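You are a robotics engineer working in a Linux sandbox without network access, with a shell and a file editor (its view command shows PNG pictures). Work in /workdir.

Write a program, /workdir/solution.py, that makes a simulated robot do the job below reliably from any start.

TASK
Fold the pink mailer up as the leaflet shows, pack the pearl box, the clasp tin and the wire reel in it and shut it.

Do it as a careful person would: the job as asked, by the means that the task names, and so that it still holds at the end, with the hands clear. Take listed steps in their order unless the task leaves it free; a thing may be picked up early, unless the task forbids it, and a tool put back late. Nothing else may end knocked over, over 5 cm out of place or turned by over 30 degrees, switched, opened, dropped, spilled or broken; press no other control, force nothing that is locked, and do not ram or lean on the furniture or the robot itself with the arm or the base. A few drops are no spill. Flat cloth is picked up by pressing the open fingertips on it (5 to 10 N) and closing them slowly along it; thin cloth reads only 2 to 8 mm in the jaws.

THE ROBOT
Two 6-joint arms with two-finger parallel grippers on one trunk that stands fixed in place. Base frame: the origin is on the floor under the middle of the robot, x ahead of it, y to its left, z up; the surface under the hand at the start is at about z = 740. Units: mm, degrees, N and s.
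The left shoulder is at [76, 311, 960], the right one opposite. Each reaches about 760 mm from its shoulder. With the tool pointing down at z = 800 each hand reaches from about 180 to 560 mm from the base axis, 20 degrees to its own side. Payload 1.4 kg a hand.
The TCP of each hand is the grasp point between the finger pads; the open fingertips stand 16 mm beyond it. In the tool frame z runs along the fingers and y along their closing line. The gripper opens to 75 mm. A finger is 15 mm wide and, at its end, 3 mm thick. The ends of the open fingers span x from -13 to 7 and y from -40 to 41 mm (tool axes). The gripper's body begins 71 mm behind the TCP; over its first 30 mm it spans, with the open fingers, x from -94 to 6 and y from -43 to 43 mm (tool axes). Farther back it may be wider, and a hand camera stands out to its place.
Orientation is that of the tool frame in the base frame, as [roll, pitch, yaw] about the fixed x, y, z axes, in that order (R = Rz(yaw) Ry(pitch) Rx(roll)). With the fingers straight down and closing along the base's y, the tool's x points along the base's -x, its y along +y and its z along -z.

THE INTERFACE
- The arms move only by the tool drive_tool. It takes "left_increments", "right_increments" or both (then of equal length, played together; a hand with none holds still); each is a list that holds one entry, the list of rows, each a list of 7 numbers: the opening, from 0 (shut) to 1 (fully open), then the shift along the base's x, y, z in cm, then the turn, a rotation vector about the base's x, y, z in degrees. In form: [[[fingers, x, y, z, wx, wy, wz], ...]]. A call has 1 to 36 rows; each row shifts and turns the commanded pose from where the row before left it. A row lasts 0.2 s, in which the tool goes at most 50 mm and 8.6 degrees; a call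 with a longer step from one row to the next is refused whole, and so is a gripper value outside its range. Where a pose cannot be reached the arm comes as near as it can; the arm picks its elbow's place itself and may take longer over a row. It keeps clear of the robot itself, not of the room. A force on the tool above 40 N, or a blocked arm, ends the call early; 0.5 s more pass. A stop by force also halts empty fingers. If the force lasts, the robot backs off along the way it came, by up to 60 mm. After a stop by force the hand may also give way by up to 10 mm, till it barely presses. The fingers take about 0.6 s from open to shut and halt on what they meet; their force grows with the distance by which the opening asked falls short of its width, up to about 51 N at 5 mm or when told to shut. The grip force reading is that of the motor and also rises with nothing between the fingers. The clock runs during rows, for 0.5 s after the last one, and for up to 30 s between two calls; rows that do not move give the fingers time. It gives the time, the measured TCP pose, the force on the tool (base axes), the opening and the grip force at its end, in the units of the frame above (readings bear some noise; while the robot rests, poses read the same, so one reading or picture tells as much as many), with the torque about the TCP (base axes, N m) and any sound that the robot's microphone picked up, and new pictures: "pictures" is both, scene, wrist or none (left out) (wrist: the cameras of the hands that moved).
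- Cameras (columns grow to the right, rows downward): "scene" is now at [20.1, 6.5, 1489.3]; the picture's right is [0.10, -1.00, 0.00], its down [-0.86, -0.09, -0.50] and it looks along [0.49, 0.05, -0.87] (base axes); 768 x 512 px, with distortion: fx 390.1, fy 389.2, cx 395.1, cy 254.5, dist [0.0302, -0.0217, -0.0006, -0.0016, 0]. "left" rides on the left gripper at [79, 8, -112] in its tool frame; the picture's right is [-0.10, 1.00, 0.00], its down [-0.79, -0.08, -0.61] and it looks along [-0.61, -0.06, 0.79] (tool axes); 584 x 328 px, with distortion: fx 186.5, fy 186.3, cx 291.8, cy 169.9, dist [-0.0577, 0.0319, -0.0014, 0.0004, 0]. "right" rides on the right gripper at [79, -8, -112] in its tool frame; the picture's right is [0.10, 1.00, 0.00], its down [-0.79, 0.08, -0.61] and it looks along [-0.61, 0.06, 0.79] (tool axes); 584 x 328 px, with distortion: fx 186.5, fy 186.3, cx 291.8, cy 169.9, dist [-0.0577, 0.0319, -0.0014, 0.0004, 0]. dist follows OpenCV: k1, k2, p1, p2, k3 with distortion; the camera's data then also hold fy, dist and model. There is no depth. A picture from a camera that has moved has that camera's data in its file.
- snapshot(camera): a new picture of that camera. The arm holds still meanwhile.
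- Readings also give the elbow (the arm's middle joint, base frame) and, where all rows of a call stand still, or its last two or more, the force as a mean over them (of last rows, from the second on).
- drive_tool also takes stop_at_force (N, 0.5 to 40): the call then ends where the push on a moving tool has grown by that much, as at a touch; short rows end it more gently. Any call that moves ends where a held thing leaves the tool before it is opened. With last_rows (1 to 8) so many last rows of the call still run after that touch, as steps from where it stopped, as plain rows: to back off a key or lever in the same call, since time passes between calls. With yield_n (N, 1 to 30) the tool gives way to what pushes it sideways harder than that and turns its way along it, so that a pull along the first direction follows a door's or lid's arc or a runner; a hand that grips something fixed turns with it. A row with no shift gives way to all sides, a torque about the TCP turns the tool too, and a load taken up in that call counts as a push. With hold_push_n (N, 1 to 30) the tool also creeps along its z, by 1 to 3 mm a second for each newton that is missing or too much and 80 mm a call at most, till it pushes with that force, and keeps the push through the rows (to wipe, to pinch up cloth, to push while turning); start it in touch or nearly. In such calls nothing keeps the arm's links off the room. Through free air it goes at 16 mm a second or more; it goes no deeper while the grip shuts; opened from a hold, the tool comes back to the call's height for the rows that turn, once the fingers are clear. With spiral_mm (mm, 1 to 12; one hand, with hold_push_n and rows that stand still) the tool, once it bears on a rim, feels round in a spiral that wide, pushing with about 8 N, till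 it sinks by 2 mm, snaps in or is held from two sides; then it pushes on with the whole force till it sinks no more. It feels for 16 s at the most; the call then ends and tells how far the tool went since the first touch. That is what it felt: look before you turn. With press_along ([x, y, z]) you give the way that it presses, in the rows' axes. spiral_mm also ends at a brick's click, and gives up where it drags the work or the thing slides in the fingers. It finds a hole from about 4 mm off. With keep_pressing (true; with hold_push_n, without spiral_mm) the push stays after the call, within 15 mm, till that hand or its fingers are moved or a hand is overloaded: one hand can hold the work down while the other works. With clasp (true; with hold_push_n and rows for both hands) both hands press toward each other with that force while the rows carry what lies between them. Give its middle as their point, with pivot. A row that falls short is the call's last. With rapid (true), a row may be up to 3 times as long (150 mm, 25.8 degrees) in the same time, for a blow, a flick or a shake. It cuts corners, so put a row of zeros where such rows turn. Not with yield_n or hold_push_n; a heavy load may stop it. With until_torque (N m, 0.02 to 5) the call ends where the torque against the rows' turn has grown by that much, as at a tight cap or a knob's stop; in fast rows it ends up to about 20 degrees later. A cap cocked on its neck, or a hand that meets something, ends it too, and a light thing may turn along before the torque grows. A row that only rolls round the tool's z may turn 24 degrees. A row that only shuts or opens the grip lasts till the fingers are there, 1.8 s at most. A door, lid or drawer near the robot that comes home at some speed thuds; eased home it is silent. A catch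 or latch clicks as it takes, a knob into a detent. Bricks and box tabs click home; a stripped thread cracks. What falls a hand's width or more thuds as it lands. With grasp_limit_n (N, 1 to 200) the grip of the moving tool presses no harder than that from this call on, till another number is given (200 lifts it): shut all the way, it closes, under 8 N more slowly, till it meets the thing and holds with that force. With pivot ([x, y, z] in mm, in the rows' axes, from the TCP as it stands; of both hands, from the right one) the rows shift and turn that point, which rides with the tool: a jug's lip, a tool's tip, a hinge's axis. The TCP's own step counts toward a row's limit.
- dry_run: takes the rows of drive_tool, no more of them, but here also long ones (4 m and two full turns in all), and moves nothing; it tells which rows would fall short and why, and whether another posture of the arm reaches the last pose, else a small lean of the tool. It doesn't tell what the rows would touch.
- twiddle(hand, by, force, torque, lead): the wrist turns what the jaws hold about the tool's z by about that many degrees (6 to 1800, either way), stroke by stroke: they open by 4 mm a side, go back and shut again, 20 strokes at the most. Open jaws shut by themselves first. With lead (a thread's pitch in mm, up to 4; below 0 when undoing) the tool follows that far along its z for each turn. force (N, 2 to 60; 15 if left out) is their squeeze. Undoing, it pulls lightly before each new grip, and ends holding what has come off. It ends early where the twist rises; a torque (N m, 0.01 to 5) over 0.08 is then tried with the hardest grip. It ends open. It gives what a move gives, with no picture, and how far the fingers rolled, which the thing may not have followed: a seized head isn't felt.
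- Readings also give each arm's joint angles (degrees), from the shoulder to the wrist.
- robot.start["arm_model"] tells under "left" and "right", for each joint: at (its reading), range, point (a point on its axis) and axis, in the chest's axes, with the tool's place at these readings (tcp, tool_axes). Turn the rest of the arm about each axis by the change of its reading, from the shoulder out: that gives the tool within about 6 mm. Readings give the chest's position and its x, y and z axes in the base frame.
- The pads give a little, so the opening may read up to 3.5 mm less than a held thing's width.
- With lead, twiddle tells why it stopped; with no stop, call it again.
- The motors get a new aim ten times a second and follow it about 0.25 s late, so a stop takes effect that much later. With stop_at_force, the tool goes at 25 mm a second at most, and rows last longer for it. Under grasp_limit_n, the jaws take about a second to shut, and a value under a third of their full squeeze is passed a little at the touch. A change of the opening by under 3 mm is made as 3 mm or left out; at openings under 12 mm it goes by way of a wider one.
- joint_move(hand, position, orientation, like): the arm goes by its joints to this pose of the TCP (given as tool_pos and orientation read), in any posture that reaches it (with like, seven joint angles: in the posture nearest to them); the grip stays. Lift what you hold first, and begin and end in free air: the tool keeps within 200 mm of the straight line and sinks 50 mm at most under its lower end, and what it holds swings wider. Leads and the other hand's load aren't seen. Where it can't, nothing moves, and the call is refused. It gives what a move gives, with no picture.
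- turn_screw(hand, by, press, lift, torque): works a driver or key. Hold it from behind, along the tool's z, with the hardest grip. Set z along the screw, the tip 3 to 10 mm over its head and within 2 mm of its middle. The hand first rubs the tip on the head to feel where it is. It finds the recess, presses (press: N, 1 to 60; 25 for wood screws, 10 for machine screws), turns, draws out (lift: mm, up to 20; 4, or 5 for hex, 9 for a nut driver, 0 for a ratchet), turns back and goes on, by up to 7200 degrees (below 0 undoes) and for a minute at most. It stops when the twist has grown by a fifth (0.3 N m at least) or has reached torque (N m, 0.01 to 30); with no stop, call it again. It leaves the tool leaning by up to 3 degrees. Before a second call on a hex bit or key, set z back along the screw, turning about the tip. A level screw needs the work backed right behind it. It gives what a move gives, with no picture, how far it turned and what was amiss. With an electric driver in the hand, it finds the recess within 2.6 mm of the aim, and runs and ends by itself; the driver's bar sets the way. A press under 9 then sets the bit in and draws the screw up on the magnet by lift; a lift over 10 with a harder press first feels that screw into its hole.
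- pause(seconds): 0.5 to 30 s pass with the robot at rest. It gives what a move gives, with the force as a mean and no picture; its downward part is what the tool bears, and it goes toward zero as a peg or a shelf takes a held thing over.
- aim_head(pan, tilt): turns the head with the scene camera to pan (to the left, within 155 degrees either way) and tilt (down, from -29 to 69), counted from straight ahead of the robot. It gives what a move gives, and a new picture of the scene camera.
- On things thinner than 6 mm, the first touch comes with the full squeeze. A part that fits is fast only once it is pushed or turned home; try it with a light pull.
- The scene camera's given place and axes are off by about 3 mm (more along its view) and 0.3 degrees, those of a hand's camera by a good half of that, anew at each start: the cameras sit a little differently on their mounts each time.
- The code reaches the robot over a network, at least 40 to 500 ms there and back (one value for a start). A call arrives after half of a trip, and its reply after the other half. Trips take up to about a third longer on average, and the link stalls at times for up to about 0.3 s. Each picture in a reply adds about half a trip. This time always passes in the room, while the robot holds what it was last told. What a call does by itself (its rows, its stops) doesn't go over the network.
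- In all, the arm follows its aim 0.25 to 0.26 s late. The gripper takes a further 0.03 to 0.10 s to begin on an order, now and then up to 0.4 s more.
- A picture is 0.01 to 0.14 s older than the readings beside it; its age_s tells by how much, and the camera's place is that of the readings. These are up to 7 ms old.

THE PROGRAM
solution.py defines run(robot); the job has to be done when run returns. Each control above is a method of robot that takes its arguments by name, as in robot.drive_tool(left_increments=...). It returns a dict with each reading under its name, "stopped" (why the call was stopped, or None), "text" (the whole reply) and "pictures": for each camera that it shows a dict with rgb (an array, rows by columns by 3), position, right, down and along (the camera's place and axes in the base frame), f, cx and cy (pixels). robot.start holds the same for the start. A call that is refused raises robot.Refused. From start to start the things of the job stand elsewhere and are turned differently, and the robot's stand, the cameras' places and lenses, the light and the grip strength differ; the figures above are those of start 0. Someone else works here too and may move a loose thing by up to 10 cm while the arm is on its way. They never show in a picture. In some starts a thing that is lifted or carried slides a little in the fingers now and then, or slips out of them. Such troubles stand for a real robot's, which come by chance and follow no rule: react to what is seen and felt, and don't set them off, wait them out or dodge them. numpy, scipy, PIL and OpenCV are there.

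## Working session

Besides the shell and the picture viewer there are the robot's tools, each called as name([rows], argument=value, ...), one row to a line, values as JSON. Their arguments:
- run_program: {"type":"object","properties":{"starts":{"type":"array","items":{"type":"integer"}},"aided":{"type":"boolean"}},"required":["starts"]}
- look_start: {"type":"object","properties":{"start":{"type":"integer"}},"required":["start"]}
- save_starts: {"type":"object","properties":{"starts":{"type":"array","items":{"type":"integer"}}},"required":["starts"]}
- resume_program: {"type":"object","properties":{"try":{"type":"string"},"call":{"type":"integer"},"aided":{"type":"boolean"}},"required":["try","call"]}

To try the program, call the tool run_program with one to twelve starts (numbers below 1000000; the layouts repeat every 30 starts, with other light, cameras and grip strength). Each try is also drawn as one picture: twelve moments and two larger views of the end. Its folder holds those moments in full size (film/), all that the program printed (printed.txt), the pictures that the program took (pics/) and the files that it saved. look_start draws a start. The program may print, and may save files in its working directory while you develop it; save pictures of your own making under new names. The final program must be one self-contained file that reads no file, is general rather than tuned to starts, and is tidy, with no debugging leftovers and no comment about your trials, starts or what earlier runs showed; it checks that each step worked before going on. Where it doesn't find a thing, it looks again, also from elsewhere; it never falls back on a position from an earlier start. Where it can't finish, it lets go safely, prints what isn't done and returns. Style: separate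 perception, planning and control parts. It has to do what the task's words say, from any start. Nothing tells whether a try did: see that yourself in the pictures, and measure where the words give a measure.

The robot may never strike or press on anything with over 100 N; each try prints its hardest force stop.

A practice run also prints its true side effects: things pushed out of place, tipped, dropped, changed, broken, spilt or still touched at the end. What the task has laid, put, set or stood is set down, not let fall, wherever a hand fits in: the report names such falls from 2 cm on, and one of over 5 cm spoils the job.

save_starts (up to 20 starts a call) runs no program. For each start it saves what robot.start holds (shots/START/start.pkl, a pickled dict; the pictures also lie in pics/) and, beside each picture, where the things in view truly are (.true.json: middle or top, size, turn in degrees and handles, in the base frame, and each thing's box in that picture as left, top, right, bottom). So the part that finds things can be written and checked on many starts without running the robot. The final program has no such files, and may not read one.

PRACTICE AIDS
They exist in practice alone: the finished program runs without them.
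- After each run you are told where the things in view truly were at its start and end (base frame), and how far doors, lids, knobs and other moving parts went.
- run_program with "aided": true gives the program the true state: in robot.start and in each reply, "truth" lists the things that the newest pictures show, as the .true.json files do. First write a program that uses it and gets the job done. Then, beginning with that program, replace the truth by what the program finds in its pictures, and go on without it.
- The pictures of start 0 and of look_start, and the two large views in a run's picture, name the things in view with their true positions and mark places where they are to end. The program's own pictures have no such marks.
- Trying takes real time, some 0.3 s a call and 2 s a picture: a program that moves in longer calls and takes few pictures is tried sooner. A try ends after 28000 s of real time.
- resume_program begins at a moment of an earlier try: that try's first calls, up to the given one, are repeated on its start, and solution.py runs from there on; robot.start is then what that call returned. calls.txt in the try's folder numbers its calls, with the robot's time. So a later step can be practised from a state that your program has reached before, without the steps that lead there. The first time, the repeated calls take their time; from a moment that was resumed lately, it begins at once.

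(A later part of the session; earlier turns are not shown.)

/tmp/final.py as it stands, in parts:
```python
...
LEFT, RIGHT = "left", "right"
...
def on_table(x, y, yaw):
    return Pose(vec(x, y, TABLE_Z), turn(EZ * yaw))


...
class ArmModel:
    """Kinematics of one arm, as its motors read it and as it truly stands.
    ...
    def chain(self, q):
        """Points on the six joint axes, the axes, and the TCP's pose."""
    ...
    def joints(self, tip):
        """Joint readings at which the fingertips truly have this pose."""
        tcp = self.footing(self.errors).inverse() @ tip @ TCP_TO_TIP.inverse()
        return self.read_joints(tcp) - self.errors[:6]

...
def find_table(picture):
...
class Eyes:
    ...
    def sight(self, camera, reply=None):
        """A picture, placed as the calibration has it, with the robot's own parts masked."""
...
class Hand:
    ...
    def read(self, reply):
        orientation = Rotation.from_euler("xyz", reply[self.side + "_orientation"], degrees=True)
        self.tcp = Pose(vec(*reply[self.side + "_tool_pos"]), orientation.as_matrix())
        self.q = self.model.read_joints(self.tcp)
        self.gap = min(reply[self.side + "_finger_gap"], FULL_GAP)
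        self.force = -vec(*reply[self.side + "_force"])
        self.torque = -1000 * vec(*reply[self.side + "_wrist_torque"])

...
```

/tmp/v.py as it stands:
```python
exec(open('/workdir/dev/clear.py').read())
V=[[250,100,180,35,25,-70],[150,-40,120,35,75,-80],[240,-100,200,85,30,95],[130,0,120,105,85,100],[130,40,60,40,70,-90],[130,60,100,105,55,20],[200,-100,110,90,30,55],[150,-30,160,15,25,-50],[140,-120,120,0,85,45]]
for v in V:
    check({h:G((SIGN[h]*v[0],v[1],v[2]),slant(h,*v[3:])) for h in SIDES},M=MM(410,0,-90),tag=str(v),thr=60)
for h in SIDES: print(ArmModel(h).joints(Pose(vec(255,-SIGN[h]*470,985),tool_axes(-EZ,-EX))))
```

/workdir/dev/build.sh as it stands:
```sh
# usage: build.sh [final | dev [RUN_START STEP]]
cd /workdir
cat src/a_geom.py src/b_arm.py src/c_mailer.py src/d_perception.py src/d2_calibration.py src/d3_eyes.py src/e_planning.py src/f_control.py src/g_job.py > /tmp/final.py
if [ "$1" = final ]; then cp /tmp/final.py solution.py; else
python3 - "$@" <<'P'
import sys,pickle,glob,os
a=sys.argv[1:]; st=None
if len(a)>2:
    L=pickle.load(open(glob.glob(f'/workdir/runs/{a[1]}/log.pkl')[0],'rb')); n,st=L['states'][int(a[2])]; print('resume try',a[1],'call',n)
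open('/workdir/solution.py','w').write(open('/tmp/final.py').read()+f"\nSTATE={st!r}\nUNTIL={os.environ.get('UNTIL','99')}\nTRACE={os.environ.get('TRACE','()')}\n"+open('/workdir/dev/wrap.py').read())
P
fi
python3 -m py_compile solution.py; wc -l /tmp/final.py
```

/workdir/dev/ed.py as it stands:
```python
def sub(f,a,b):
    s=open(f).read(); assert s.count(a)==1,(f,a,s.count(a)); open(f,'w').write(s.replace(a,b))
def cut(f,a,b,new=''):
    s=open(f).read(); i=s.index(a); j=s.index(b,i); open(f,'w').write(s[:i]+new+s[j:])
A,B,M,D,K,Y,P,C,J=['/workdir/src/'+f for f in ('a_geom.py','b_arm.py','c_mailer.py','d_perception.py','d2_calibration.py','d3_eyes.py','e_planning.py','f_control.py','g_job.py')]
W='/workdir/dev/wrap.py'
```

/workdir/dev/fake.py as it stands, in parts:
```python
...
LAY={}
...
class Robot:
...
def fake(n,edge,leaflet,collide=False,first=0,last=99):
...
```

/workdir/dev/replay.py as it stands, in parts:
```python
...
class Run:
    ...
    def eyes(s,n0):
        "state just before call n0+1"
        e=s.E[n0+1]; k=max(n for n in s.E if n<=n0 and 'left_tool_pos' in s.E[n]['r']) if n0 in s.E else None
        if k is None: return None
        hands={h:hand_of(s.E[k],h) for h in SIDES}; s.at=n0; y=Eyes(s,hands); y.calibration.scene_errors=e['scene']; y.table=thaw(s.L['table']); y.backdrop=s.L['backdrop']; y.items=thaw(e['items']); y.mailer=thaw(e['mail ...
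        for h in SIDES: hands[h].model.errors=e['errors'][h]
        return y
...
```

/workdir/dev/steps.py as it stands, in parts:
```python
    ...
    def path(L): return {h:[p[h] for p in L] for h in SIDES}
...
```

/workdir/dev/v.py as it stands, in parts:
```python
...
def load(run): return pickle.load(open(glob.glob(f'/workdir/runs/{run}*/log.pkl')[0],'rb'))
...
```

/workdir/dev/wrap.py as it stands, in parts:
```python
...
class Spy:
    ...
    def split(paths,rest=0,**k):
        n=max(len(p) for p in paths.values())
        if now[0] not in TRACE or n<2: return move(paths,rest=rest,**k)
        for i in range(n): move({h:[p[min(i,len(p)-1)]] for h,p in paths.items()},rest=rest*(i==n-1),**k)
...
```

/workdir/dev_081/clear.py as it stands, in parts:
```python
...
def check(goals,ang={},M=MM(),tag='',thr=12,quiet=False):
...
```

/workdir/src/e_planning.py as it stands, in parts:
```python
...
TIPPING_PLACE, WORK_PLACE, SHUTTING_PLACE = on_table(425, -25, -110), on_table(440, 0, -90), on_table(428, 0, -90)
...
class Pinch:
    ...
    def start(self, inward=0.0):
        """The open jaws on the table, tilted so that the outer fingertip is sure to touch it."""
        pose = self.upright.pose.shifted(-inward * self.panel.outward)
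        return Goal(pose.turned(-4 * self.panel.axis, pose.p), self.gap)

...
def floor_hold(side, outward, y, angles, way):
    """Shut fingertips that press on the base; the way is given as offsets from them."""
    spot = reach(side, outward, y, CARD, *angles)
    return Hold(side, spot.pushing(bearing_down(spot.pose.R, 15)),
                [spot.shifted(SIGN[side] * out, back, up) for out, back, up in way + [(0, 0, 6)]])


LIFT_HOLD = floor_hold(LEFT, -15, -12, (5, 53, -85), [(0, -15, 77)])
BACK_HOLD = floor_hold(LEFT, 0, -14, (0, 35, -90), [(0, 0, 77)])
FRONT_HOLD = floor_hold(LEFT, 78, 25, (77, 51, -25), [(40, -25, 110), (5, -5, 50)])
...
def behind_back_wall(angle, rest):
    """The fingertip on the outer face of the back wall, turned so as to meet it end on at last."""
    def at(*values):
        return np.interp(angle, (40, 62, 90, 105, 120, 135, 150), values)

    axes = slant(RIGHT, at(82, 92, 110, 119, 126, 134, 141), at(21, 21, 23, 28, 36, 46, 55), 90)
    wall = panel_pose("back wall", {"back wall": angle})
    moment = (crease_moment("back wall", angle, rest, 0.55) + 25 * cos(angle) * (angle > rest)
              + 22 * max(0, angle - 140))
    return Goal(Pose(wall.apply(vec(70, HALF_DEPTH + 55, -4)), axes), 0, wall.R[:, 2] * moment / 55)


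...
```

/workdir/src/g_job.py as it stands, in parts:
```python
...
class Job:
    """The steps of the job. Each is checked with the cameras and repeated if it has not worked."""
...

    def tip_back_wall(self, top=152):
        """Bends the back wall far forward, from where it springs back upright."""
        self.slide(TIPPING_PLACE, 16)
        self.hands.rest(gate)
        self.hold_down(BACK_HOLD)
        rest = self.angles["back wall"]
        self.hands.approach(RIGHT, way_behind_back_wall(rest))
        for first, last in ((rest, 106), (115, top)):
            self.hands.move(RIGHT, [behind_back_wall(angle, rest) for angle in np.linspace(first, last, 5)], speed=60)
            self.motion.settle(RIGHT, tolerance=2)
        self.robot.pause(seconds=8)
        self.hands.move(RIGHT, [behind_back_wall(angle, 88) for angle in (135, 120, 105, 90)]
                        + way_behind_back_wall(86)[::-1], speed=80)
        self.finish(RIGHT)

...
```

```bash
cd /workdir && cat > dev/fakeall.py <<'E'
exec(open('/workdir/dev/fake.py').read().split("if __name__")[0])
import os
if not os.path.exists('/workdir/dev/tables.json'):
    T={}
    for s in range(30):
        st=pickle.load(open(f'/workdir/shots/{s}/start.pkl','rb')); j=Job(Robot(s)); t=find_table(j.eyes.sight('scene',st).picture); T[s]=(round(t.edge),round(t.leaflet))
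    json.dump(T,open('/workdir/dev/tables.json','w'))
T=json.load(open('/workdir/dev/tables.json'))
for s in (map(int,sys.argv[2:]) if sys.argv[2:] else range(30)):
    r=fake(s,*T[str(s)],False,last=int(sys.argv[1])); m=LAY[s]['pink mailer']
    print(s,T[str(s)],[int(v) for v in m['centre'][:2]],m['yaw'],r['err'],r['counts']['drags'],r['parks'],[(k,v[0]) for k,v in r['worst'].items() if v[0]<5],flush=True)
E
time python3 dev/fakeall.py 5
```

```text
0 [288, 762] [439, -56] -143.0  4 [('pearl', 460, 440), ('clasp', 560, 420), ('wire ', 480, -440)] []
1 [180, 958] [311, -32] -104.0  4 [('pearl', 360, 440), ('clasp', 500, 440), ('wire ', 420, -440)] []
2 [236, 710] [440, -151] 79.0  6 [('pearl', 360, 440), ('clasp', 560, 420)] []
3 [180, 832] [360, 81] -101.0  4 [('pearl', 480, 440), ('clasp', 360, 440), ('wire ', 520, -440)] []
4 [290, 876] [412, 240] -83.0  4 [('clasp', 380, 540), ('wire ', 560, -420)] []
5 [286, 874] [428, 72] -102.0  4 [('pearl', 360, 440), ('wire ', 520, -440)] []
6 [334, 930] [442, 131] -94.0  4 [('pearl', 560, 420), ('clasp', 520, 520), ('wire ', 560, -420)] []
7 [288, 900] [490, 75] -165.0  5 [('clasp', 560, 420), ('wire ', 440, -440)] []
8 [238, 722] [394, -21] -88.0  4 [('pearl', 600, 400), ('clasp', 420, 440), ('wire ', 500, -440)] []
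9 [242, 726] [456, -15] 61.0  6 [('pearl', 420, 440), ('clasp', 560, 420), ('wire ', 380, -440)] []
10 [238, 958] [480, -68] 39.0  5 [('pearl', 460, 440), ('clasp', 340, 440), ('wire ', 500, -440)] []
11 [180, 958] [335, -54] -119.0  4 [('pearl', 400, 440), ('clasp', 300, 440), ('wire ', 380, -440)] []
12 [284, 784] [453, 6] -57.0  4 [('pearl', 340, 440), ('wire ', 380, -440)] []
13 [236, 842] [415, 95] -101.0  4 [('clasp', 540, 440), ('wire ', 560, -420)] []
14 [340, 958] [481, 78] -67.0  4 [('pearl', 520, 440), ('clasp', 500, 540), ('wire ', 560, -420)] []
15 [340, 840] [456, -76] -89.0  4 [('pearl', 480, 440), ('clasp', 500, 540), ('wire ', 540, -440)] []
16 [238, 738] [535, 64] 75.0  6 [('clasp', 540, 440), ('wire ', 540, -440)] []
17 [256, 882] [317, 115] -115.0  4 [('pearl', 360, 440), ('clasp', 520, 440), ('wire ', 340, -440)] []
18 [334, 912] [462, 139] -73.0  4 [('clasp', 400, 440), ('wire ', 560, -420)] []
19 [240, 946] [495, 124] -179.0  5 [('clasp', 420, 440), ('wire ', 560, -420)] []
20 [288, 958] [439, -25] -62.0  4 [('pearl', 440, 440), ('clasp', 560, 420), ('wire ', 420, -440)] []
21 [242, 946] [466, 149] 164.0  5 [('pearl', 580, 420), ('wire ', 340, -440)] []
22 [240, 944] [427, 71] -114.0  4 [('clasp', 320, 440), ('wire ', 460, -440)] []
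23 [294, 936] [462, 33] -136.0  4 [('clasp', 460, 440), ('wire ', 440, -440)] []
24 [244, 958] [461, -42] -125.0  4 [('pearl', 360, 440), ('clasp', 560, 420), ('wire ', 480, -440)] []
25 [290, 882] [511, 191] 33.0  7 [('wire ', 460, -440)] []
26 [236, 884] [384, 91] -101.0  4 [('clasp', 400, 440), ('wire ', 460, -440)] []
27 [288, 958] [449, -20] -85.0  4 [('pearl', 520, 440), ('wire ', 520, -440)] []
28 [180, 958] [327, 26] -67.0  4 [('pearl', 500, 440), ('wire ', 440, -440)] []
29 [290, 958] [473, 31] -65.0  4 [('pearl', 400, 440), ('clasp', 560, 420), ('wire ', 560, -420)] []
real	0m59.207s
user	0m58.843s
sys	0m0.605s
```

```bash
cd /workdir && python3 - <<'E'
import json
T=json.load(open('dev/tables.json')); T={k:[e,e+472] for k,v in T.items() for e in [190+50*round((v[0]-190)/50)]}; json.dump(T,open('dev/tables.json','w')); print({k:v[0] for k,v in T.items()})
E
sh dev/build.sh dev
```

```text
{'0': 290, '1': 190, '2': 240, '3': 190, '4': 290, '5': 290, '6': 340, '7': 290, '8': 240, '9': 240, '10': 240, '11': 190, '12': 290, '13': 240, '14': 340, '15': 340, '16': 240, '17': 240, '18': 340, '19': 240, '20': 290, '21': 240, '22': 240, '23': 290, '24': 240, '25': 290, '26': 240, '27': 290, '28': 190, '29': 290}
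2185 /tmp/final.py
```

run_program(starts=[0,8,3], aided=true)

```text
start 0: the program ran to its end; ended at 1139 s after 555 calls; force stops 0; side effects: none; picture: runs/105_start0/film.png
truly, at the start (base frame, mm): pink mailer middle [439.0, -56.0, 741.0], turned -143.0 degrees; pearl box middle [451.0, 373.0, 748.0], turned -125.0 degrees; pink mailer inside top [441.0, -59.0, 743.0], turned -143.0 degrees; clasp tin middle [552.0, 259.0, 748.0], turned -92.0 degrees; wire reel middle [483.0, -372.0, 748.0], turned -82.0 degrees; pink mailer right outer wall middle [335.0, -135.0, 741.0], turned to -0.0 degrees (shut 90.0, open 0.0); pink mailer right front ear middle [291.0, -60.0, 741.0], turned to -0.0 degrees (shut 90.0, open 0.0); pink mailer right wall top middle [308.0, -156.0, 741.0], turned to -0.0 degrees (shut 90.0, open 0.0); pink mailer right inner wall middle [281.0, -177.0, 741.0], turned to -0.0 degrees (shut 90.0, open 0.0); pink mailer right back ear middle [396.0, -198.0, 741.0], turned to 0.0 degrees (shut 90.0, open 0.0); pink mailer front wall middle [385.0, 13.0, 741.0], turned to 0.0 degrees (shut 90.0, open 0.0); pink mailer back wall middle [492.0, -126.0, 741.0], turned to -0.0 degrees (shut 90.0, open 0.0); pink mailer right lid wing middle [457.0, -262.0, 741.0], turned to 0.0 degrees (shut 90.0, open 0.0); pink mailer lid middle [545.0, -195.0, 741.0], turned to -0.0 degrees (shut 90.0, open 0.0); pink mailer left front ear middle [481.0, 86.0, 741.0], turned to -0.0 degrees (shut 90.0, open 0.0); pink mailer left outer wall middle [542.0, 23.0, 741.0], turned to -0.0 degrees (shut 90.0, open 0.0)
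truly, at the end (base frame, mm): pink mailer middle [443.0, -2.0, 741.0], turned -90.0 degrees; pearl box middle [444.0, 435.0, 748.0], turned -160.0 degrees; pink mailer inside top [447.0, -2.0, 743.0], turned -90.0 degrees; clasp tin middle [562.0, 433.0, 748.0], turned -80.0 degrees; wire reel middle [476.0, -440.0, 748.0], turned -91.0 degrees; pink mailer left wall top middle [443.0, 136.0, 794.0], turned to 29.8 degrees (shut 90.0, open 0.0); pink mailer left inner wall middle [443.0, 109.0, 812.0], turned to 71.6 degrees (shut 90.0, open 0.0); pink mailer left lid wing middle [505.0, 109.0, 859.0], turned to 0.7 degrees (shut 90.0, open 0.0); pink mailer right lid wing middle [507.0, -111.0, 859.0], turned to -2.3 degrees (shut 90.0, open 0.0); pink mailer right inner wall middle [444.0, -199.0, 752.0], turned to 18.5 degrees (shut 90.0, open 0.0); pink mailer left outer wall middle [443.0, 116.0, 766.0], turned to 51.7 degrees (shut 90.0, open 0.0); pink mailer left front ear middle [410.0, 94.0, 773.0], turned to 87.9 degrees (shut 90.0, open 0.0); pink mailer right front ear middle [411.0, -97.0, 773.0], turned to 88.5 degrees (shut 90.0, open 0.0); pink mailer right wall top middle [444.0, -166.0, 742.0], turned to 0.2 degrees (shut 90.0, open 0.0); pink mailer left back ear middle [474.0, 94.0, 771.0], turned to 89.2 degrees (shut 90.0, open 0.0); pink mailer right outer wall middle [444.0, -132.0, 742.0], turned to 0.1 degrees (shut 90.0, open 0.0)
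truly, parts that move: pink mailer right outer wall turns from 90 (shut) to 0 (open) degrees: -0 at the start, -0.1 to 0.8 on the way, 0.1 at the end; pink mailer right front ear turns from 90 (shut) to 0 (open) degrees: -0 at the start, -27.9 to 167.1 on the way, 88.5 at the end; pink mailer right wall top turns from 90 (shut) to 0 (open) degrees: -0 at the start, -0.3 to 0.9 on the way, 0.2 at the end; pink mailer right inner wall turns from 90 (shut) to 0 (open) degrees: -0 at the start, -0.2 to 42.1 on the way, 18.5 at the end; pink mailer right back ear turns from 90 (shut) to 0 (open) degrees: 0 at the start, -69.2 to 155.3 on the way, 90.4 at the end; pink mailer front wall turns from 90 (shut) to 0 (open) degrees: 0 at the start, 0 to 146.6 on the way, 87.2 at the end; pink mailer back wall turns from 90 (shut) to 0 (open) degrees: -0 at the start, -0.1 to 159.7 on the way, 91.1 at the end; pink mailer right lid wing turns from 90 (shut) to 0 (open) degrees: 0 at the start, -18 to 43.1 on the way, -2.3 at the end
 setback 30 check_grip the item is not in the jaws
 redo 94 front wall stays flat FW 21/20
 ! 230 tip_back_wall the left forearm leant on something, up to 5 N
 ! 231 tip_back_wall the left forearm leant on something, up to 5 N
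 ! 233 tip_back_wall the left forearm leant on something, up to 15 N
 ! 234 finish the left forearm leant on something, up to 8 N
 ! 235 finish the left forearm leant on something, up to 7 N
 redo 460 left side wall does not lock LOW 53/51 LWT 30/40 LIW 77/64 BW 90/91 FW 87/87 lid -7/-9 LLW 2/1
 setback 474 roll_side the card does not give way
 redo 484 left side wall does not lock LOW 51/51 LWT 29/28 LIW 66/65 BW 89/91 FW 87/87 lid -6/-9 LLW 4/1
 redo 521 left side wall does not lock LOW 52/52 LWT 33/30 LIW 69/70 BW 90/91 FW 87/87 lid -6/-9 LLW 4/1
 redo 555 left side wall does not lock LOW 53/52 LWT 26/30 LIW 77/72 BW 90/91 FW 87/87 lid -6/-9 LLW 4/1
 redo 555 left side wall does not lock LOW 53/52 LWT 26/30 LIW 77/72 BW 90/91 FW 87/87 lid -6/-9 LLW 4/1
FAILED step 7 555 Failure('the left side wall does not lock')
calls 555 t 1137 cpu 48

start 8: the program ran to its end; ended at 1611 s after 785 calls; force stops 0; side effects: none; picture: runs/105_start8/film.png
truly, at the start (base frame, mm): pink mailer middle [394.0, -21.0, 741.0], turned -88.0 degrees; pearl box middle [666.0, 266.0, 748.0], turned 91.0 degrees; pink mailer inside top [398.0, -21.0, 743.0], turned -88.0 degrees; clasp tin middle [423.0, 296.0, 748.0], turned 148.0 degrees; wire reel middle [491.0, -398.0, 748.0], turned 29.0 degrees; pink mailer right wall top middle [400.0, -186.0, 741.0], turned to 0.0 degrees (shut 90.0, open 0.0); pink mailer right outer wall middle [399.0, -151.0, 741.0], turned to -0.0 degrees (shut 90.0, open 0.0); pink mailer right front ear middle [312.0, -144.0, 741.0], turned to -0.0 degrees (shut 90.0, open 0.0); pink mailer right inner wall middle [402.0, -220.0, 741.0], turned to 0.0 degrees (shut 90.0, open 0.0); pink mailer left front ear middle [303.0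, 95.0, 741.0], turned to -0.0 degrees (shut 90.0, open 0.0); pink mailer left outer wall middle [389.0, 109.0, 741.0], turned to -0.0 degrees (shut 90.0, open 0.0); pink mailer left wall top middle [387.0, 144.0, 741.0], turned to 0.0 degrees (shut 90.0, open 0.0); pink mailer right back ear middle [485.0, -138.0, 741.0], turned to 0.0 degrees (shut 90.0, open 0.0); pink mailer left inner wall middle [386.0, 178.0, 741.0], turned to 0.0 degrees (shut 90.0, open 0.0); pink mailer front wall middle [306.0, -25.0, 741.0], turned to 0.0 degrees (shut 90.0, open 0.0); pink mailer left back ear middle [476.0, 102.0, 741.0], turned to 0.0 degrees (shut 90.0, open 0.0)
truly, at the end (base frame, mm): 
truly, parts that move: pink mailer right wall top turns from 90 (shut) to 0 (open) degrees: 0 at the start, -0.2 to 98.3 on the way, 80.4 at the end; pink mailer right outer wall turns from 90 (shut) to 0 (open) degrees: -0 at the start, -0.1 to 90.6 on the way, 89.6 at the end; pink mailer right front ear turns from 90 (shut) to 0 (open) degrees: -0 at the start, -24.6 to 172 on the way, 89.5 at the end; pink mailer right inner wall turns from 90 (shut) to 0 (open) degrees: 0 at the start, 0 to 112.5 on the way, 98.9 at the end; pink mailer left front ear turns from 90 (shut) to 0 (open) degrees: -0 at the start, -24.6 to 171.2 on the way, 89.5 at the end; pink mailer left outer wall turns from 90 (shut) to 0 (open) degrees: -0 at the start, -0.5 to 90.4 on the way, 89.7 at the end; pink mailer left wall top turns from 90 (shut) to 0 (open) degrees: 0 at the start, -0.6 to 79.7 on the way, 76.2 at the end; pink mailer right back ear turns from 90 (shut) to 0 (open) degrees: 0 at the start, -69 to 156 on the way, 89.5 at the end
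 redo 83 front wall stays flat FW 19/19
 ! 199 tip_back_wall the left forearm leant on something, up to 5 N
 ! 200 tip_back_wall the left forearm leant on something, up to 5 N
 ! 201 tip_back_wall the left forearm leant on something, up to 5 N
 ! 202 tip_back_wall the left forearm leant on something, up to 13 N
 ! 203 finish the left forearm leant on something, up to 11 N
 ! 204 finish the left forearm leant on something, up to 10 N
 redo 431 left side wall does not lock LOW 89/90 LWT 77/77 LIW 95/103 BW 90/91 FW 84/83 lid -5/-7 LLW 3/2
 redo 474 left side wall does not lock LOW 89/90 LWT 86/78 LIW 89/102 BW 91/91 FW 89/89 lid -7/-7 LLW 2/2
 redo 509 left side wall does not lock LOW 89/90 LWT 84/78 LIW 82/101 BW 90/91 FW 86/87 lid -4/-7 LLW 4/2
 redo 545 left side wall does not lock LOW 89/90 LWT 90/79 LIW 84/100 BW 90/91 FW 86/87 lid -5/-7 LLW 3/2
 redo 545 left side wall does not lock LOW 89/90 LWT 90/79 LIW 84/100 BW 90/91 FW 86/87 lid -5/-7 LLW 3/2
 setback 562 snap_tabs the side wall does not close
 redo 571 right side wall does not lock ROW 54/50 RWT 13/51 RIW 77/39 BW 92/91 FW 86/86 lid -8/-7 RLW -3/-2
 redo 606 right side wall does not lock ROW 53/51 RWT 33/51 RIW 86/66 BW 92/91 FW 90/91 lid -8/-7 RLW -3/-2
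 ! 631 snap_tabs heard: click, click
DONE calls 785 t 1611 cpu 66

start 3: the program ran to its end; ended at 1343 s after 654 calls; force stops 0; side effects: none; picture: runs/105_start3/film.png
truly, at the start (base frame, mm): pink mailer middle [360.0, 81.0, 741.0], turned -101.0 degrees; pearl box middle [483.0, 364.0, 748.0], turned 34.0 degrees; pink mailer inside top [364.0, 81.0, 743.0], turned -101.0 degrees; clasp tin middle [375.0, 389.0, 748.0], turned -152.0 degrees; wire reel middle [511.0, -336.0, 748.0], turned -61.0 degrees; pink mailer right front ear middle [253.0, -21.0, 741.0], turned to -0.0 degrees (shut 90.0, open 0.0); pink mailer right outer wall middle [336.0, -46.0, 741.0], turned to -0.0 degrees (shut 90.0, open 0.0); pink mailer right wall top middle [330.0, -81.0, 741.0], turned to 0.0 degrees (shut 90.0, open 0.0); pink mailer right inner wall middle [323.0, -114.0, 741.0], turned to 0.0 degrees (shut 90.0, open 0.0); pink mailer front wall middle [274.0, 97.0, 741.0], turned to 0.0 degrees (shut 90.0, open 0.0); pink mailer left front ear middle [297.0, 215.0, 741.0], turned to -0.0 degrees (shut 90.0, open 0.0); pink mailer right back ear middle [423.0, -52.0, 741.0], turned to 0.0 degrees (shut 90.0, open 0.0); pink mailer left wall top middle [390.0, 243.0, 741.0], turned to 0.0 degrees (shut 90.0, open 0.0); pink mailer left outer wall middle [384.0, 209.0, 741.0], turned to -0.0 degrees (shut 90.0, open 0.0); pink mailer left inner wall middle [396.0, 277.0, 741.0], turned to 0.0 degrees (shut 90.0, open 0.0); pink mailer back wall middle [446.0, 65.0, 741.0], turned to -0.0 degrees (shut 90.0, open 0.0)
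truly, at the end (base frame, mm): pink mailer middle [356.0, -246.0, 741.0], turned -122.0 degrees; pearl box middle [377.0, -250.0, 751.0], turned -32.0 degrees; pink mailer inside top [360.0, -248.0, 743.0], turned -122.0 degrees; clasp tin middle [418.0, -210.0, 751.0], turned 82.0 degrees; wire reel middle [355.0, -307.0, 751.0], turned -10.0 degrees; pink mailer tuck flap middle [357.0, -247.0, 912.0], turned to 71.3 degrees (shut 90.0, open 0.0); pink mailer lid middle [393.0, -269.0, 858.0], turned to 15.8 degrees (shut 90.0, open 0.0); pink mailer left lid wing middle [436.0, -173.0, 854.0], turned to 41.5 degrees (shut 90.0, open 0.0); pink mailer left wall top middle [407.0, -165.0, 805.0], turned to 81.5 degrees (shut 90.0, open 0.0); pink mailer right lid wing middle [324.0, -346.0, 853.0], turned to 50.4 degrees (shut 90.0, open 0.0); pink mailer left inner wall middle [405.0, -169.0, 775.0], turned to 97.7 degrees (shut 90.0, open 0.0); pink mailer left outer wall middle [409.0, -163.0, 773.0], turned to 89.6 degrees (shut 90.0, open 0.0); pink mailer back wall middle [405.0, -276.0, 773.0], turned to 89.2 degrees (shut 90.0, open 0.0); pink mailer front wall middle [308.0, -216.0, 773.0], turned to 89.9 degrees (shut 90.0, open 0.0); pink mailer right wall top middle [306.0, -327.0, 805.0], turned to 82.1 degrees (shut 90.0, open 0.0); pink mailer right inner wall middle [308.0, -324.0, 774.0], turned to 97.2 degrees (shut 90.0, open 0.0)
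truly, parts that move: pink mailer right front ear turns from 90 (shut) to 0 (open) degrees: -0 at the start, -18.1 to 172 on the way, 89.5 at the end; pink mailer right outer wall turns from 90 (shut) to 0 (open) degrees: -0 at the start, -0.1 to 90.4 on the way, 89.6 at the end; pink mailer right wall top turns from 90 (shut) to 0 (open) degrees: 0 at the start, -0.3 to 97.6 on the way, 82.1 at the end; pink mailer right inner wall turns from 90 (shut) to 0 (open) degrees: 0 at the start, 0 to 109.7 on the way, 97.2 at the end; pink mailer front wall turns from 90 (shut) to 0 (open) degrees: 0 at the start, 0 to 143 on the way, 89.9 at the end; pink mailer left front ear turns from 90 (shut) to 0 (open) degrees: -0 at the start, -18.1 to 169.7 on the way, 89.5 at the end; pink mailer right back ear turns from 90 (shut) to 0 (open) degrees: 0 at the start, -44.8 to 154 on the way, 89.5 at the end; pink mailer left wall top turns from 90 (shut) to 0 (open) degrees: 0 at the start, -0.1 to 93.7 on the way, 81.5 at the end
 redo 77 front wall stays flat FW 7/9
 ! 206 tip_back_wall the left forearm leant on something, up to 5 N
 ! 207 tip_back_wall the left forearm leant on something, up to 11 N
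 ! 208 finish the left forearm leant on something, up to 8 N
 ! 209 finish the left forearm leant on something, up to 7 N
 ! 403 snap_tabs heard: click, click
 ! 433 roll_side stopped in row 3 (right hand): the held thing left the tool; the commanded pose is now the measured one
 setback 433 roll_side stopped in row 3 (right hand): the held thing left the tool;
 redo 443 right side wall does not lock ROW 54/50 RWT 5/53 RIW 80/32 BW 92/88 FW 87/88 lid -14/-7 RLW -9/-6
 ! 462 snap_tabs heard: click, click
 setback 474 pick the item has been moved
 ! 499 pick stopped in row 2 (left hand): the held thing left the tool; the commanded pose is now the measured one
 setback 499 pick stopped in row 2 (left hand): the held thing left the tool; 
 setback 520 pick the item has been moved
 redo 624 tuck does not go in lid 13/10 tuck 44/79
 ! 625 tuck_in right hand out of reach, approached as far as the arm can: row 36 (row 36: joint 4 at its end (1 is at the sho
 setback 625 tuck_in a pose is out of reach
 redo 636 tuck does not go in lid 23/14 tuck 88/74
 redo 654 tuck does not go in lid 7/16 tuck 80/71
 redo 654 tuck does not go in lid 7/16 tuck 80/71
FAILED step 10 654 Failure('the tuck does not go in')
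calls 654 t 1342 cpu 53
```

View /workdir/runs/105_start8/film.png

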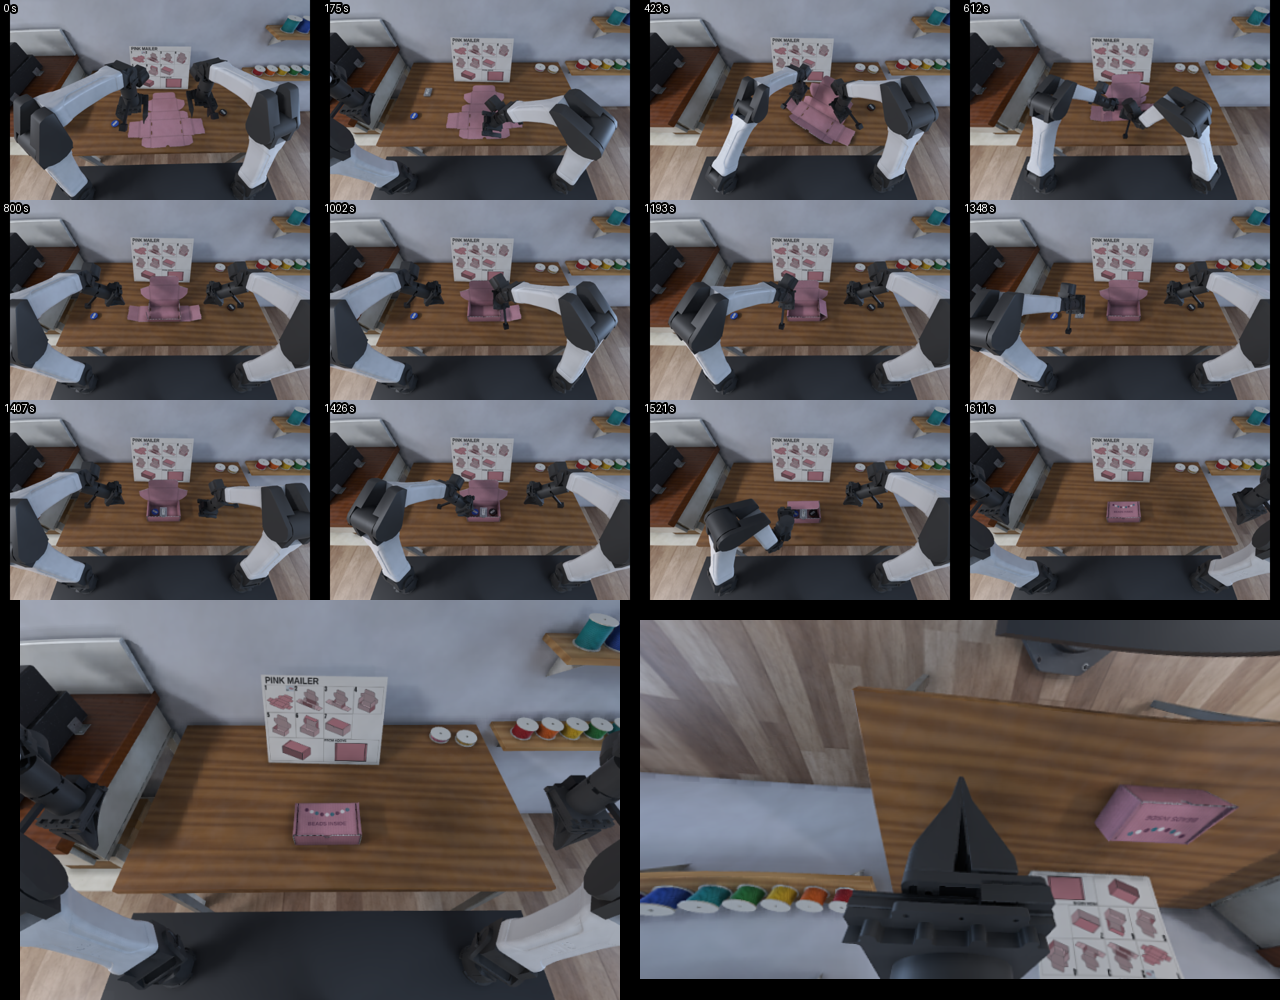

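```bash
cd /workdir; cut -c1-130 runs/105_start8/verbose.txt | tail -n 32; cut -c1-130 runs/105_start3/verbose.txt | tail -n 36
```

```text
144 lift_flap [398. -78.] -124 d[-3.  2.] 1 t0 RLW 20/20
173 fold_back_wall [399. -80.] -125 d[-4.  2.] 1 t0 BW 56/55 lid -1/-1 RLW 3/1
181 slide [423. -35.] -113 d[-3.  1.] 0 t0
209 fold_back_wall [432. -36.] -110 d[-2.  1.] -0 t0 BW 95/94 lid -9/-8 LBE -39/-39? RBE -40/-38 RLW 1/1 FW 25/25
-- 5 folding the front wall up 209 496.6
220 slide [437.  -9.] -95 d[-0.  1.] 0 t0
252 fold_front_wall [438. -11.] -93 d[-4.  1.] 0 t0 FW 39/38 BW 78/81 lid -7/-11
283 fold_front_wall [450. -17.] -87 d[-3.  2.] 0 t0 FW 86/86 LFE -10/-11 RFE -11/-11 BW 80/81 lid -10/-11
-- 6 folding the four ears in 283 630.2
294 take_front_wall [439.  -1.] -90 d[-2.  2.] 0 t0
298 bring_to [439.  -1.] -90 d[-3.  2.] 0 t0
334 fold_ears [439.  -1.] -89 d[-3.  1.] 1 t0 LBE 89/89 LFE 95/73 BW 81/81 FW 68/69 lid -11/-11
373 fold_ears [440.  -1.] -90 d[-3.  1.] 0 t0 RBE 93/90 RFE 86/91 BW 83/83 FW 77/77 lid -11/-11
-- 7 rolling and locking the left side wall 373 799.8
431 lock_side [441.  -1.] -90 d[-2.  1.] 0 t0 LOW 89/90 LWT 77/77 LIW 95/103 BW 90/91 FW 84/83 lid -5/-7 LLW 3/2
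474 lock_side [442.  -1.] -90 d[-2.  1.] 0 t0 LOW 89/90 LWT 86/78 LIW 89/102 BW 91/91 FW 89/89 lid -7/-7 LLW 2/2
509 lock_side [442.  -0.] -90 d[-2.  2.] 0 t0 LOW 89/90 LWT 84/78 LIW 82/101 BW 90/91 FW 86/87 lid -4/-7 LLW 4/2
545 lock_side [442.   0.] -90 d[-3.  1.] 0 t0 LOW 89/90 LWT 90/79 LIW 84/100 BW 90/91 FW 86/87 lid -5/-7 LLW 3/2
-- 8 rolling and locking the right side wall 545 1131.0
 setback 562 snap_tabs ('the side wall does not close',)
571 lock_side [443.   2.] -90 d[-2.  2.] -0 t0 ROW 54/50 RWT 13/51 RIW 77/39 BW 92/91 FW 86/86 lid -8/-7 RLW -3/-2
606 lock_side [444.   3.] -90 d[-2.  2.] -0 t0 ROW 53/51 RWT 33/51 RIW 86/66 BW 92/91 FW 90/91 lid -8/-7 RLW -3/-2
641 lock_side [444.   4.] -91 d[-2.  2.] 0 t0 ROW 89/90 RWT 80/80 RIW 98/99 BW 91/90 FW 90/91 lid -7/-7 RLW -2/-2
-- 9 packing the three things 641 1328.7
-- 10 shutting the lid 683 1419.8
686 shut [440.   4.] -91 d[-2.  2.] 0 t0 lid -8/-9 tuck -2/-0 LLW 1/2 RLW -3/-2
697 take_front_wall [426.   0.] -90 d[-2.  1.] -0 t0
720 shut [426.   2.] -90 d[-3.  2.] 0 t0 lid -2/-4 tuck 49/52
742 lower_wings_in [430.   5.] -89 d[-2.  2.] -0 t0 lid 31/29 tuck 48/52 LLW 92/90 RLW 85/85
757 shut [432.   4.] -90 d[-3.  2.] 0 t0 lid 36/35 tuck 66/65 LLW 88/87 RLW 85/87
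774 shut [435.   5.] -89 d[-2.  2.] 1 t0 lid 65/62 tuck 105/105
784 shut [435.   4.] -90 d[-2.  2.] 0 t0 lid 89/91 tuck 88/88?
131 slide [402. -85.] -128 d[ 0. -0.] -0 t0
144 lift_flap [402. -86.] -128 d[1. 0.] -0 t0 RLW 22/20
173 fold_back_wall [404. -87.] -128 d[ 1. -1.] -0 t0 BW 56/56 lid 2/-0 RLW 3/3
184 slide [427. -30.] -112 d[ 1. -2.] 0 t0
214 fold_back_wall [429. -25.] -111 d[ 1. -0.] 0 t0 BW 88/87 lid -9/-9 LBE -22/-21? RBE -21/-21 RLW -5/-6 FW 20/19
-- 5 folding the front wall up 214 494.5
223 slide [434.  -6.] -98 d[ 2. -1.] -1 t0
231 slide [440.  -2.] -93 d[ 2. -0.] -0 t0
260 fold_front_wall [443.  -5.] -92 d[ 2. -0.] 0 t0 FW 38/38 BW 75/76 lid -8/-10
284 fold_front_wall [450.  -9.] -88 d[ 2. -0.] 0 t0 FW 84/84 LFE -6/-6 RFE -4/-6 BW 77/76 lid -12/-10
-- 6 folding the four ears in 284 629.1
320 fold_ears [450.  -9.] -88 d[1. 0.] 0 t0 LBE 90/89 LFE 89/89 BW 76/75 FW 78/77 lid -11/-10
361 fold_ears [451.  -9.] -88 d[ 2. -0.] 0 t0 RBE 94/90 RFE 93/90 BW 77/75 FW 78/77 lid -13/-10
-- 7 rolling and locking the left side wall 361 779.4
413 lock_side [452.  -9.] -88 d[ 3. -0.] -0 t0 LOW 89/90 LWT 82/80 LIW 100/99 BW 90/88 FW 87/88 lid -11/-7 LLW -0/1
-- 8 rolling and locking the right side wall 413 875.0
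 setback 433 roll_side ('stopped in row 3 (right hand): the held thing left the tool; the commanded pose is now the measured one',
443 lock_side [443.  -8.] -93 d[ 2. -1.] -1 t0 ROW 54/50 RWT 5/53 RIW 80/32 BW 92/88 FW 87/88 lid -14/-7 RLW -9/-6
472 lock_side [443.  -6.] -93 d[2. 0.] -0 t0 ROW 89/90 RWT 81/80 RIW 97/99 BW 93/89? FW 90/91 lid -13/-8 RLW -8/-6
-- 9 packing the three things 472 987.6
 setback 474 pick ('the item has been moved',)
479 pack [443.  -6.] -93 d[ 2. -0.] -0 t0
 setback 499 pick ('stopped in row 2 (left hand): the held thing left the tool; the commanded pose is now the measured one',)
504 pack [443.  -6.] -93 d[2. 0.] -0 t0
 setback 520 pick ('the item has been moved',)
525 pack [441.  -6.] -93 d[ 2. -0.] 0 t0
-- 10 shutting the lid 539 1123.4
542 shut [440.  -6.] -93 d[ 2. -0.] -0 t0 lid -14/-9 tuck -0/-1 LLW -2/1 RLW -8/-6
551 take_front_wall [428.   0.] -90 d[ 2. -1.] 0 t0
572 shut [428.   1.] -90 d[ 3. -0.] -0 t0 lid -5/-2 tuck 51/53
593 lower_wings_in [437.   2.] -88 d[3. 1.] 0 t1 lid 29/31 tuck 49/51 LLW 85/90 RLW 88/86
608 shut [438.   3.] -88 d[4. 0.] 0 t0 lid 21/23 tuck 64/66 LLW 82/83 RLW 85/83
624 shut [ 386. -147.] 71 d[ 33. -19.] 174 t18 lid 13/10 tuck 44/79
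 setback 625 tuck_in ('a pose is out of reach',)
636 shut [ 360. -133.] 82 d[4. 0.] -179 t0 lid 23/14 tuck 88/74
654 shut [ 359. -246.] 58 d[ 3. -0.] -180 t0 lid 7/16 tuck 80/71
```

```bash
cd /workdir && cat > /tmp/b3.py <<'E'
exec(open('/workdir/dev/fake.py').read().split("if __name__")[0])
m=ArmModel(LEFT)
def o(tag,F,hg):
    q=m.joints(F@hg.pose); p=m.chain(q)[0]
    print(tag,q,'wrist',p[3],'knuckle',p[4],[(round(d),n) for d,n in check({LEFT:hg},{},F,quiet=True) if 'plate' in n][:3])
o('work',WORK_PLACE,BACK_HOLD.goal); o('lift',on_table(388,-85,-128),LIFT_HOLD.goal); o('tip',TIPPING_PLACE,BACK_HOLD.goal)
for F in (TIPPING_PLACE,on_table(440,-25,-110)):
  for az,roll in ((0,90),(15,-90),(15,90),(25,-90),(-10,90)): o((F.p[0],az,roll),F,floor_hold(LEFT,0,-14,(az,35,roll),[]).goal)
E
python3 /tmp/b3.py; python3 dev/v.py 105_start3 186 212 lr BW,lid,FW | cut -c1-170
```

```text
work [ 58.  53. 109. -19. 134. -48.] wrist [254.  -9. 906.] knuckle [278. -47. 847.] [(60, 'l.wrist-plate'), (62, 'l.fore-plate'), (85, 'l.motor-plate')]
lift [ 60.  45. 111. -11. 100. -71.] wrist [239. -14. 950.] knuckle [260. -52. 890.] [(61, 'l.wrist-plate'), (63, 'l.motor-plate'), (66, 'l.fore-plate')]
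tip [ 58.  50. 122. -40. 120. -66.] wrist [227.  33. 896.] knuckle [256. -14. 847.] [(28, 'l.wrist-plate'), (34, 'l.fore-plate'), (62, 'l.motor-plate')]
(np.float64(425.0), 0, 90) [ 45.  47. 136. -55. 110. 105.] wrist [247. 116. 892.] knuckle [289.  75. 847.] [(44, 'l.wrist-plate'), (55, 'l.fore-plate'), (92, 'l.motor-plate')]
(np.float64(425.0), 15, -90) [ 53.  48. 131. -53. 105. -79.] wrist [228.  74. 891.] knuckle [263.  26. 847.] [(26, 'l.wrist-plate'), (35, 'l.fore-plate'), (67, 'l.motor-plate')]
(np.float64(425.0), 15, 90) [ 37.  48. 135. -58.  92.  91.] wrist [269. 140. 889.] knuckle [317. 104. 847.] [(67, 'l.wrist-plate'), (77, 'l.fore-plate'), (114, 'l.cam-plate')]
(np.float64(425.0), 25, -90) [ 49.  48. 134. -57.  94. -88.] wrist [234.  97. 889.] knuckle [274.  51. 847.] [(32, 'l.wrist-plate'), (42, 'l.fore-plate'), (76, 'l.motor-plate')]
(np.float64(425.0), -10, 90) [ 49.  47. 133. -48. 121. 115.] wrist [238.  94. 897.] knuckle [274.  52. 847.] [(37, 'l.wrist-plate'), (47, 'l.fore-plate'), (81, 'l.motor-plate')]
(np.float64(440.0), 0, 90) [ 43.  48. 133. -53. 108. 104.] wrist [260. 115. 892.] knuckle [304.  75. 847.] [(58, 'l.wrist-plate'), (67, 'l.fore-plate'), (107, 'l.motor-plate')]
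(np.float64(440.0), 15, -90) [ 51.  49. 128. -51. 103. -80.] wrist [241.  73. 891.] knuckle [278.  26. 847.] [(39, 'l.wrist-plate'), (47, 'l.fore-plate'), (81, 'l.motor-plate')]
(np.float64(440.0), 15, 90) [ 36.  48. 132. -56.  91.  90.] wrist [283. 139. 889.] knuckle [332. 104. 847.] [(81, 'l.wrist-plate'), (89, 'l.fore-plate'), (127, 'l.cam-plate')]
(np.float64(440.0), 25, -90) [ 47.  49. 132. -55.  92. -89.] wrist [248.  96. 889.] knuckle [289.  51. 847.] [(45, 'l.wrist-plate'), (54, 'l.fore-plate'), (91, 'l.motor-plate')]
(np.float64(440.0), -10, 90) [ 47.  47. 131. -47. 120. 114.] wrist [251.  93. 896.] knuckle [289.  52. 847.] [(50, 'l.wrist-plate'), (58, 'l.fore-plate'), (94, 'l.motor-plate')]
186 hold_down l[2 -14 76] e[2 0 -4] F[0 1 -2] g0 r[170 30 193] e[-2 0 3] F[1 -1 -1] g0 => [426, -28] -112 t0 BW50 FW24 lid-1
188 hold_down l[4 -11 9] e[4 3 0] F[-2 -1 1] g0 r[170 30 193] e[-2 0 3] F[1 0 0] g0
189 hold_down l[2 -14 7] e[2 0 -2] F[0 1 2] g0 r[170 29 193] e[-2 0 3] F[0 0 0] g0
190 hold_down l[0 -15 7] e[0 -1 -2] F[1 2 -2] g0 r[170 29 193] e[-2 0 3] F[0 -1 0] g0
191 hold_down l[-2 -15 7] e[-2 -1 -2] F[0 0 1] g0 r[170 29 193] e[-2 0 3] F[0 0 1] g0
192 hold_down l[-3 -14 6] e[-3 0 3] F[2 2 -2] g0 r[170 29 193] e[-2 0 3] F[0 -1 -1] g0
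193 hold_down l[0 -15 5] e[0 -1 2] F[-1 1 -13] g0 r[170 29 193] e[-2 0 3] F[0 -1 -1] g0
194 tip_back_ l[0 -15 5] e[0 -1 2] F[0 1 -12] g0 r[184 114 62] e[-1 3 2] F[1 0 1] g0
195 tip_back_ l[-1 -15 5] e[-1 -1 2] F[-1 -1 -12] g0 r[74 102 36] e[4 0 -2] F[-3 -1 0] g0
196 tip_back_ l[-1 -15 5] e[-1 -1 2] F[-1 0 -12] g0 r[74 102 35] e[4 1 -2] F[-3 0 0] g0
197 tip_back_ l[-2 -14 5] e[-2 0 2] F[-1 2 -11] g0 r[69 103 38] e[-1 1 1] F[-2 -2 2] g0
198 tip_back_ l[-2 -14 5] e[-2 0 2] F[-1 1 -13] g0 r[71 35 57] e[1 -10 1] F[-1 0 -1] g0
199 tip_back_ l[-2 -14 5] e[-2 0 2] F[0 1 -11] g0 r[68 42 54] e[-2 -3 -2] F[-1 0 -2] g0
200 tip_back_ l[-2 -14 5] e[-2 0 2] F[-1 1 -13] g0 r[71 45 50] e[1 0 -5] F[0 -4 -1] g0
201 tip_back_ l[-2 -14 5] e[-2 0 2] F[0 2 -12] g0 r[71 45 54] e[1 -1 -1] F[1 -3 1] g0
202 tip_back_ l[-2 -14 5] e[-2 0 2] F[0 0 -13] g0 r[72 17 36] e[2 7 6] F[0 -7 -13] g0
203 tip_back_ l[-2 -14 5] e[-2 0 2] F[0 1 -13] g0 r[71 15 36] e[1 5 5] F[-3 -8 -14] g0
204 tip_back_ l[-2 -14 5] e[-2 0 2] F[0 2 -14] g0 r[71 14 34] e[1 4 3] F[-3 -9 -16] g0
205 tip_back_ l[-3 -15 5] e[-3 -1 2] F[-1 0 -14] g0 r[71 13 33] e[1 3 2] F[-2 -9 -16] g0
206 tip_back_ l[-3 -15 5] e[-3 -1 2] F[0 1 -12] g0 r[71 11 30] e[1 1 -1] F[-2 -8 -14] g0
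207 tip_back_ l[-1 -15 5] e[-1 -1 2] F[1 -1 -8] g0 r[184 74 80] e[-1 0 -1] F[0 1 0] g0
208 finish l[0 -15 5] e[0 -1 2] F[2 -1 -9] g0 r[173 29 192] e[1 0 2] F[1 -2 0] g0
209 finish l[-1 -12 10] e[0 3 5] F[0 0 -1] g0 r[173 29 191] e[1 0 1] F[1 0 0] g0
210 finish l[2 -12 78] e[2 2 -2] F[-1 -1 2] g0 r[173 29 191] e[1 0 1] F[0 0 0] g0
211 finish l[-197 -120 191] e[2 0 1] F[-2 3 0] g0 r[173 29 191] e[1 0 1] F[0 -1 0] g0 => [428, -25] -111 t0 BW87 FW19 lid-9
```

```bash
cd /workdir && python3 - <<'E'
exec(open('dev/ed.py').read())
sub(P,"BACK_HOLD = floor_hold(LEFT, 0, -14, (0, 35, -90)","BACK_HOLD = floor_hold(LEFT, 0, -14, (12, 35, 90)")
sub(P,"+ 22 * max(0, angle - 140))","+ 18 * max(0, angle - 140))")
sub(J,"def tip_back_wall(self, top=152)","def tip_back_wall(self, top=151)")
E
cut -c1-130 runs/105_start0/verbose.txt | sed -n '/^-- 4/,/^-- 8/p' | head -16; python3 dev/v.py 105_start0 428 460 l LOW,LWT,LIW,FW,BW,LFE,LBE | cut -c1-170
```

```text
-- 4 folding the back wall up 133 317.4
141 slide [413. -68.] -117 d[-3.  3.] 1 t0
149 slide [407. -83.] -125 d[-3.  3.] 1 t0
162 lift_flap [407. -83.] -125 d[-2.  3.] 0 t0 RLW 23/20
192 fold_back_wall [411. -87.] -126 d[-2.  3.] 0 t0 BW 53/55 lid 2/-1 RLW 6/2
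200 slide [425. -41.] -114 d[-2.  1.] -0 t0
210 slide [425. -23.] -109 d[-2.  2.] -0 t0
240 fold_back_wall [434. -23.] -105 d[-2.  2.] 1 t0 BW 96/95 lid -13/-11 LBE -43/-42? RBE -39/-39 RLW 3/2 FW 26/26
-- 5 folding the front wall up 240 545.2
250 slide [434.  -8.] -96 d[-1.  2.] 0 t0
260 slide [433.  -5.] -94 d[-1.  2.] -0 t0
289 fold_front_wall [434.  -6.] -93 d[-2.  3.] -0 t0 FW 39/38 BW 82/82 lid -14/-14
317 fold_front_wall [447. -15.] -86 d[-2.  2.] 0 t0 FW 87/87 LFE -13/-13 RFE -12/-13 BW 82/82 lid -14/-13
-- 6 folding the four ears in 317 686.6
329 take_front_wall [439.  -1.] -90 d[-1.  2.] 1 t0
333 bring_to [438.  -1.] -90 d[-3.  2.] 1 t0
428 right_wal l[-71 -61 45] e[-1 -3 -2] F[1 2 -2] g0
429 right_wal l[-71 -61 45] e[-1 -2 -2] F[0 2 -1] g0
430 right_wal l[-90 -77 105] e[0 2 0] F[-1 -1 1] g0
431 roll_side l[-254 -6 71] e[1 2 1] F[1 -2 1] g0
432 roll_side l[-244 -7 8] e[1 1 0] F[2 0 -1] g0
433 roll_side l[-245 -8 8] e[0 0 0] F[0 0 -1] g0
434 roll_side l[-218 -10 5] e[-1 -2 -3] F[2 -2 1] g0
435 roll_side l[-177 -7 75] e[-1 1 -2] F[3 -2 1] g0
436 roll_side l[-135 -6 84] e[0 1 2] F[3 -1 -1] g30
437 roll_side l[-100 -5 68] e[2 -1 1] F[0 -1 -1] g58
438 roll_side l[-76 -2 41] e[6 5 7] F[1 1 -2] g40
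439 roll_side l[-90 -1 25] e[4 7 5] F[-1 0 -4] g18
440 snap_tabs l[-93 -1 25] e[2 7 5] F[-1 -1 -1] g8
441 snap_tabs l[-94 -1 25] e[1 7 5] F[0 0 -2] g9
442 snap_tabs l[-92 -3 21] e[3 5 1] F[-2 -2 -10] g9
443 snap_tabs l[-93 -2 22] e[2 6 3] F[0 -2 1] g9
444 snap_tabs l[-93 -2 22] e[2 6 2] F[0 -2 -1] g8
445 snap_tabs l[-93 -2 22] e[2 6 2] F[1 -1 0] g9
446 snap_tabs l[-92 -3 21] e[3 5 1] F[-1 -2 -13] g9
447 snap_tabs l[-94 -2 22] e[1 6 2] F[1 2 -1] g9
448 snap_tabs l[-93 -2 21] e[2 6 2] F[0 0 0] g8
449 snap_tabs l[-93 -2 21] e[2 6 2] F[-1 0 0] g9
450 snap_tabs l[-92 -6 14] e[3 2 -6] F[-1 -3 -10] g9
451 snap_tabs l[-94 -5 15] e[1 3 -4] F[-1 -1 0] g9
452 roll_side l[-94 -5 15] e[1 3 -4] F[0 -1 2] g30
453 roll_side l[-124 -41 104] e[1 2 -1] F[-1 -1 -1] g30
454 finish l[-199 -48 191] e[1 2 1] F[0 0 1] g0
455 finish l[-199 -48 191] e[1 2 1] F[-1 -1 1] g0
456 finish l[-199 -48 191] e[1 2 1] F[-1 -1 0] g0
457 finish l[-199 -48 191] e[1 2 1] F[-1 0 0] g0 => [442, -2] -90 t0 BW91 FW87 LBE89 LFE88 LIW64 LOW51 LWT40
```

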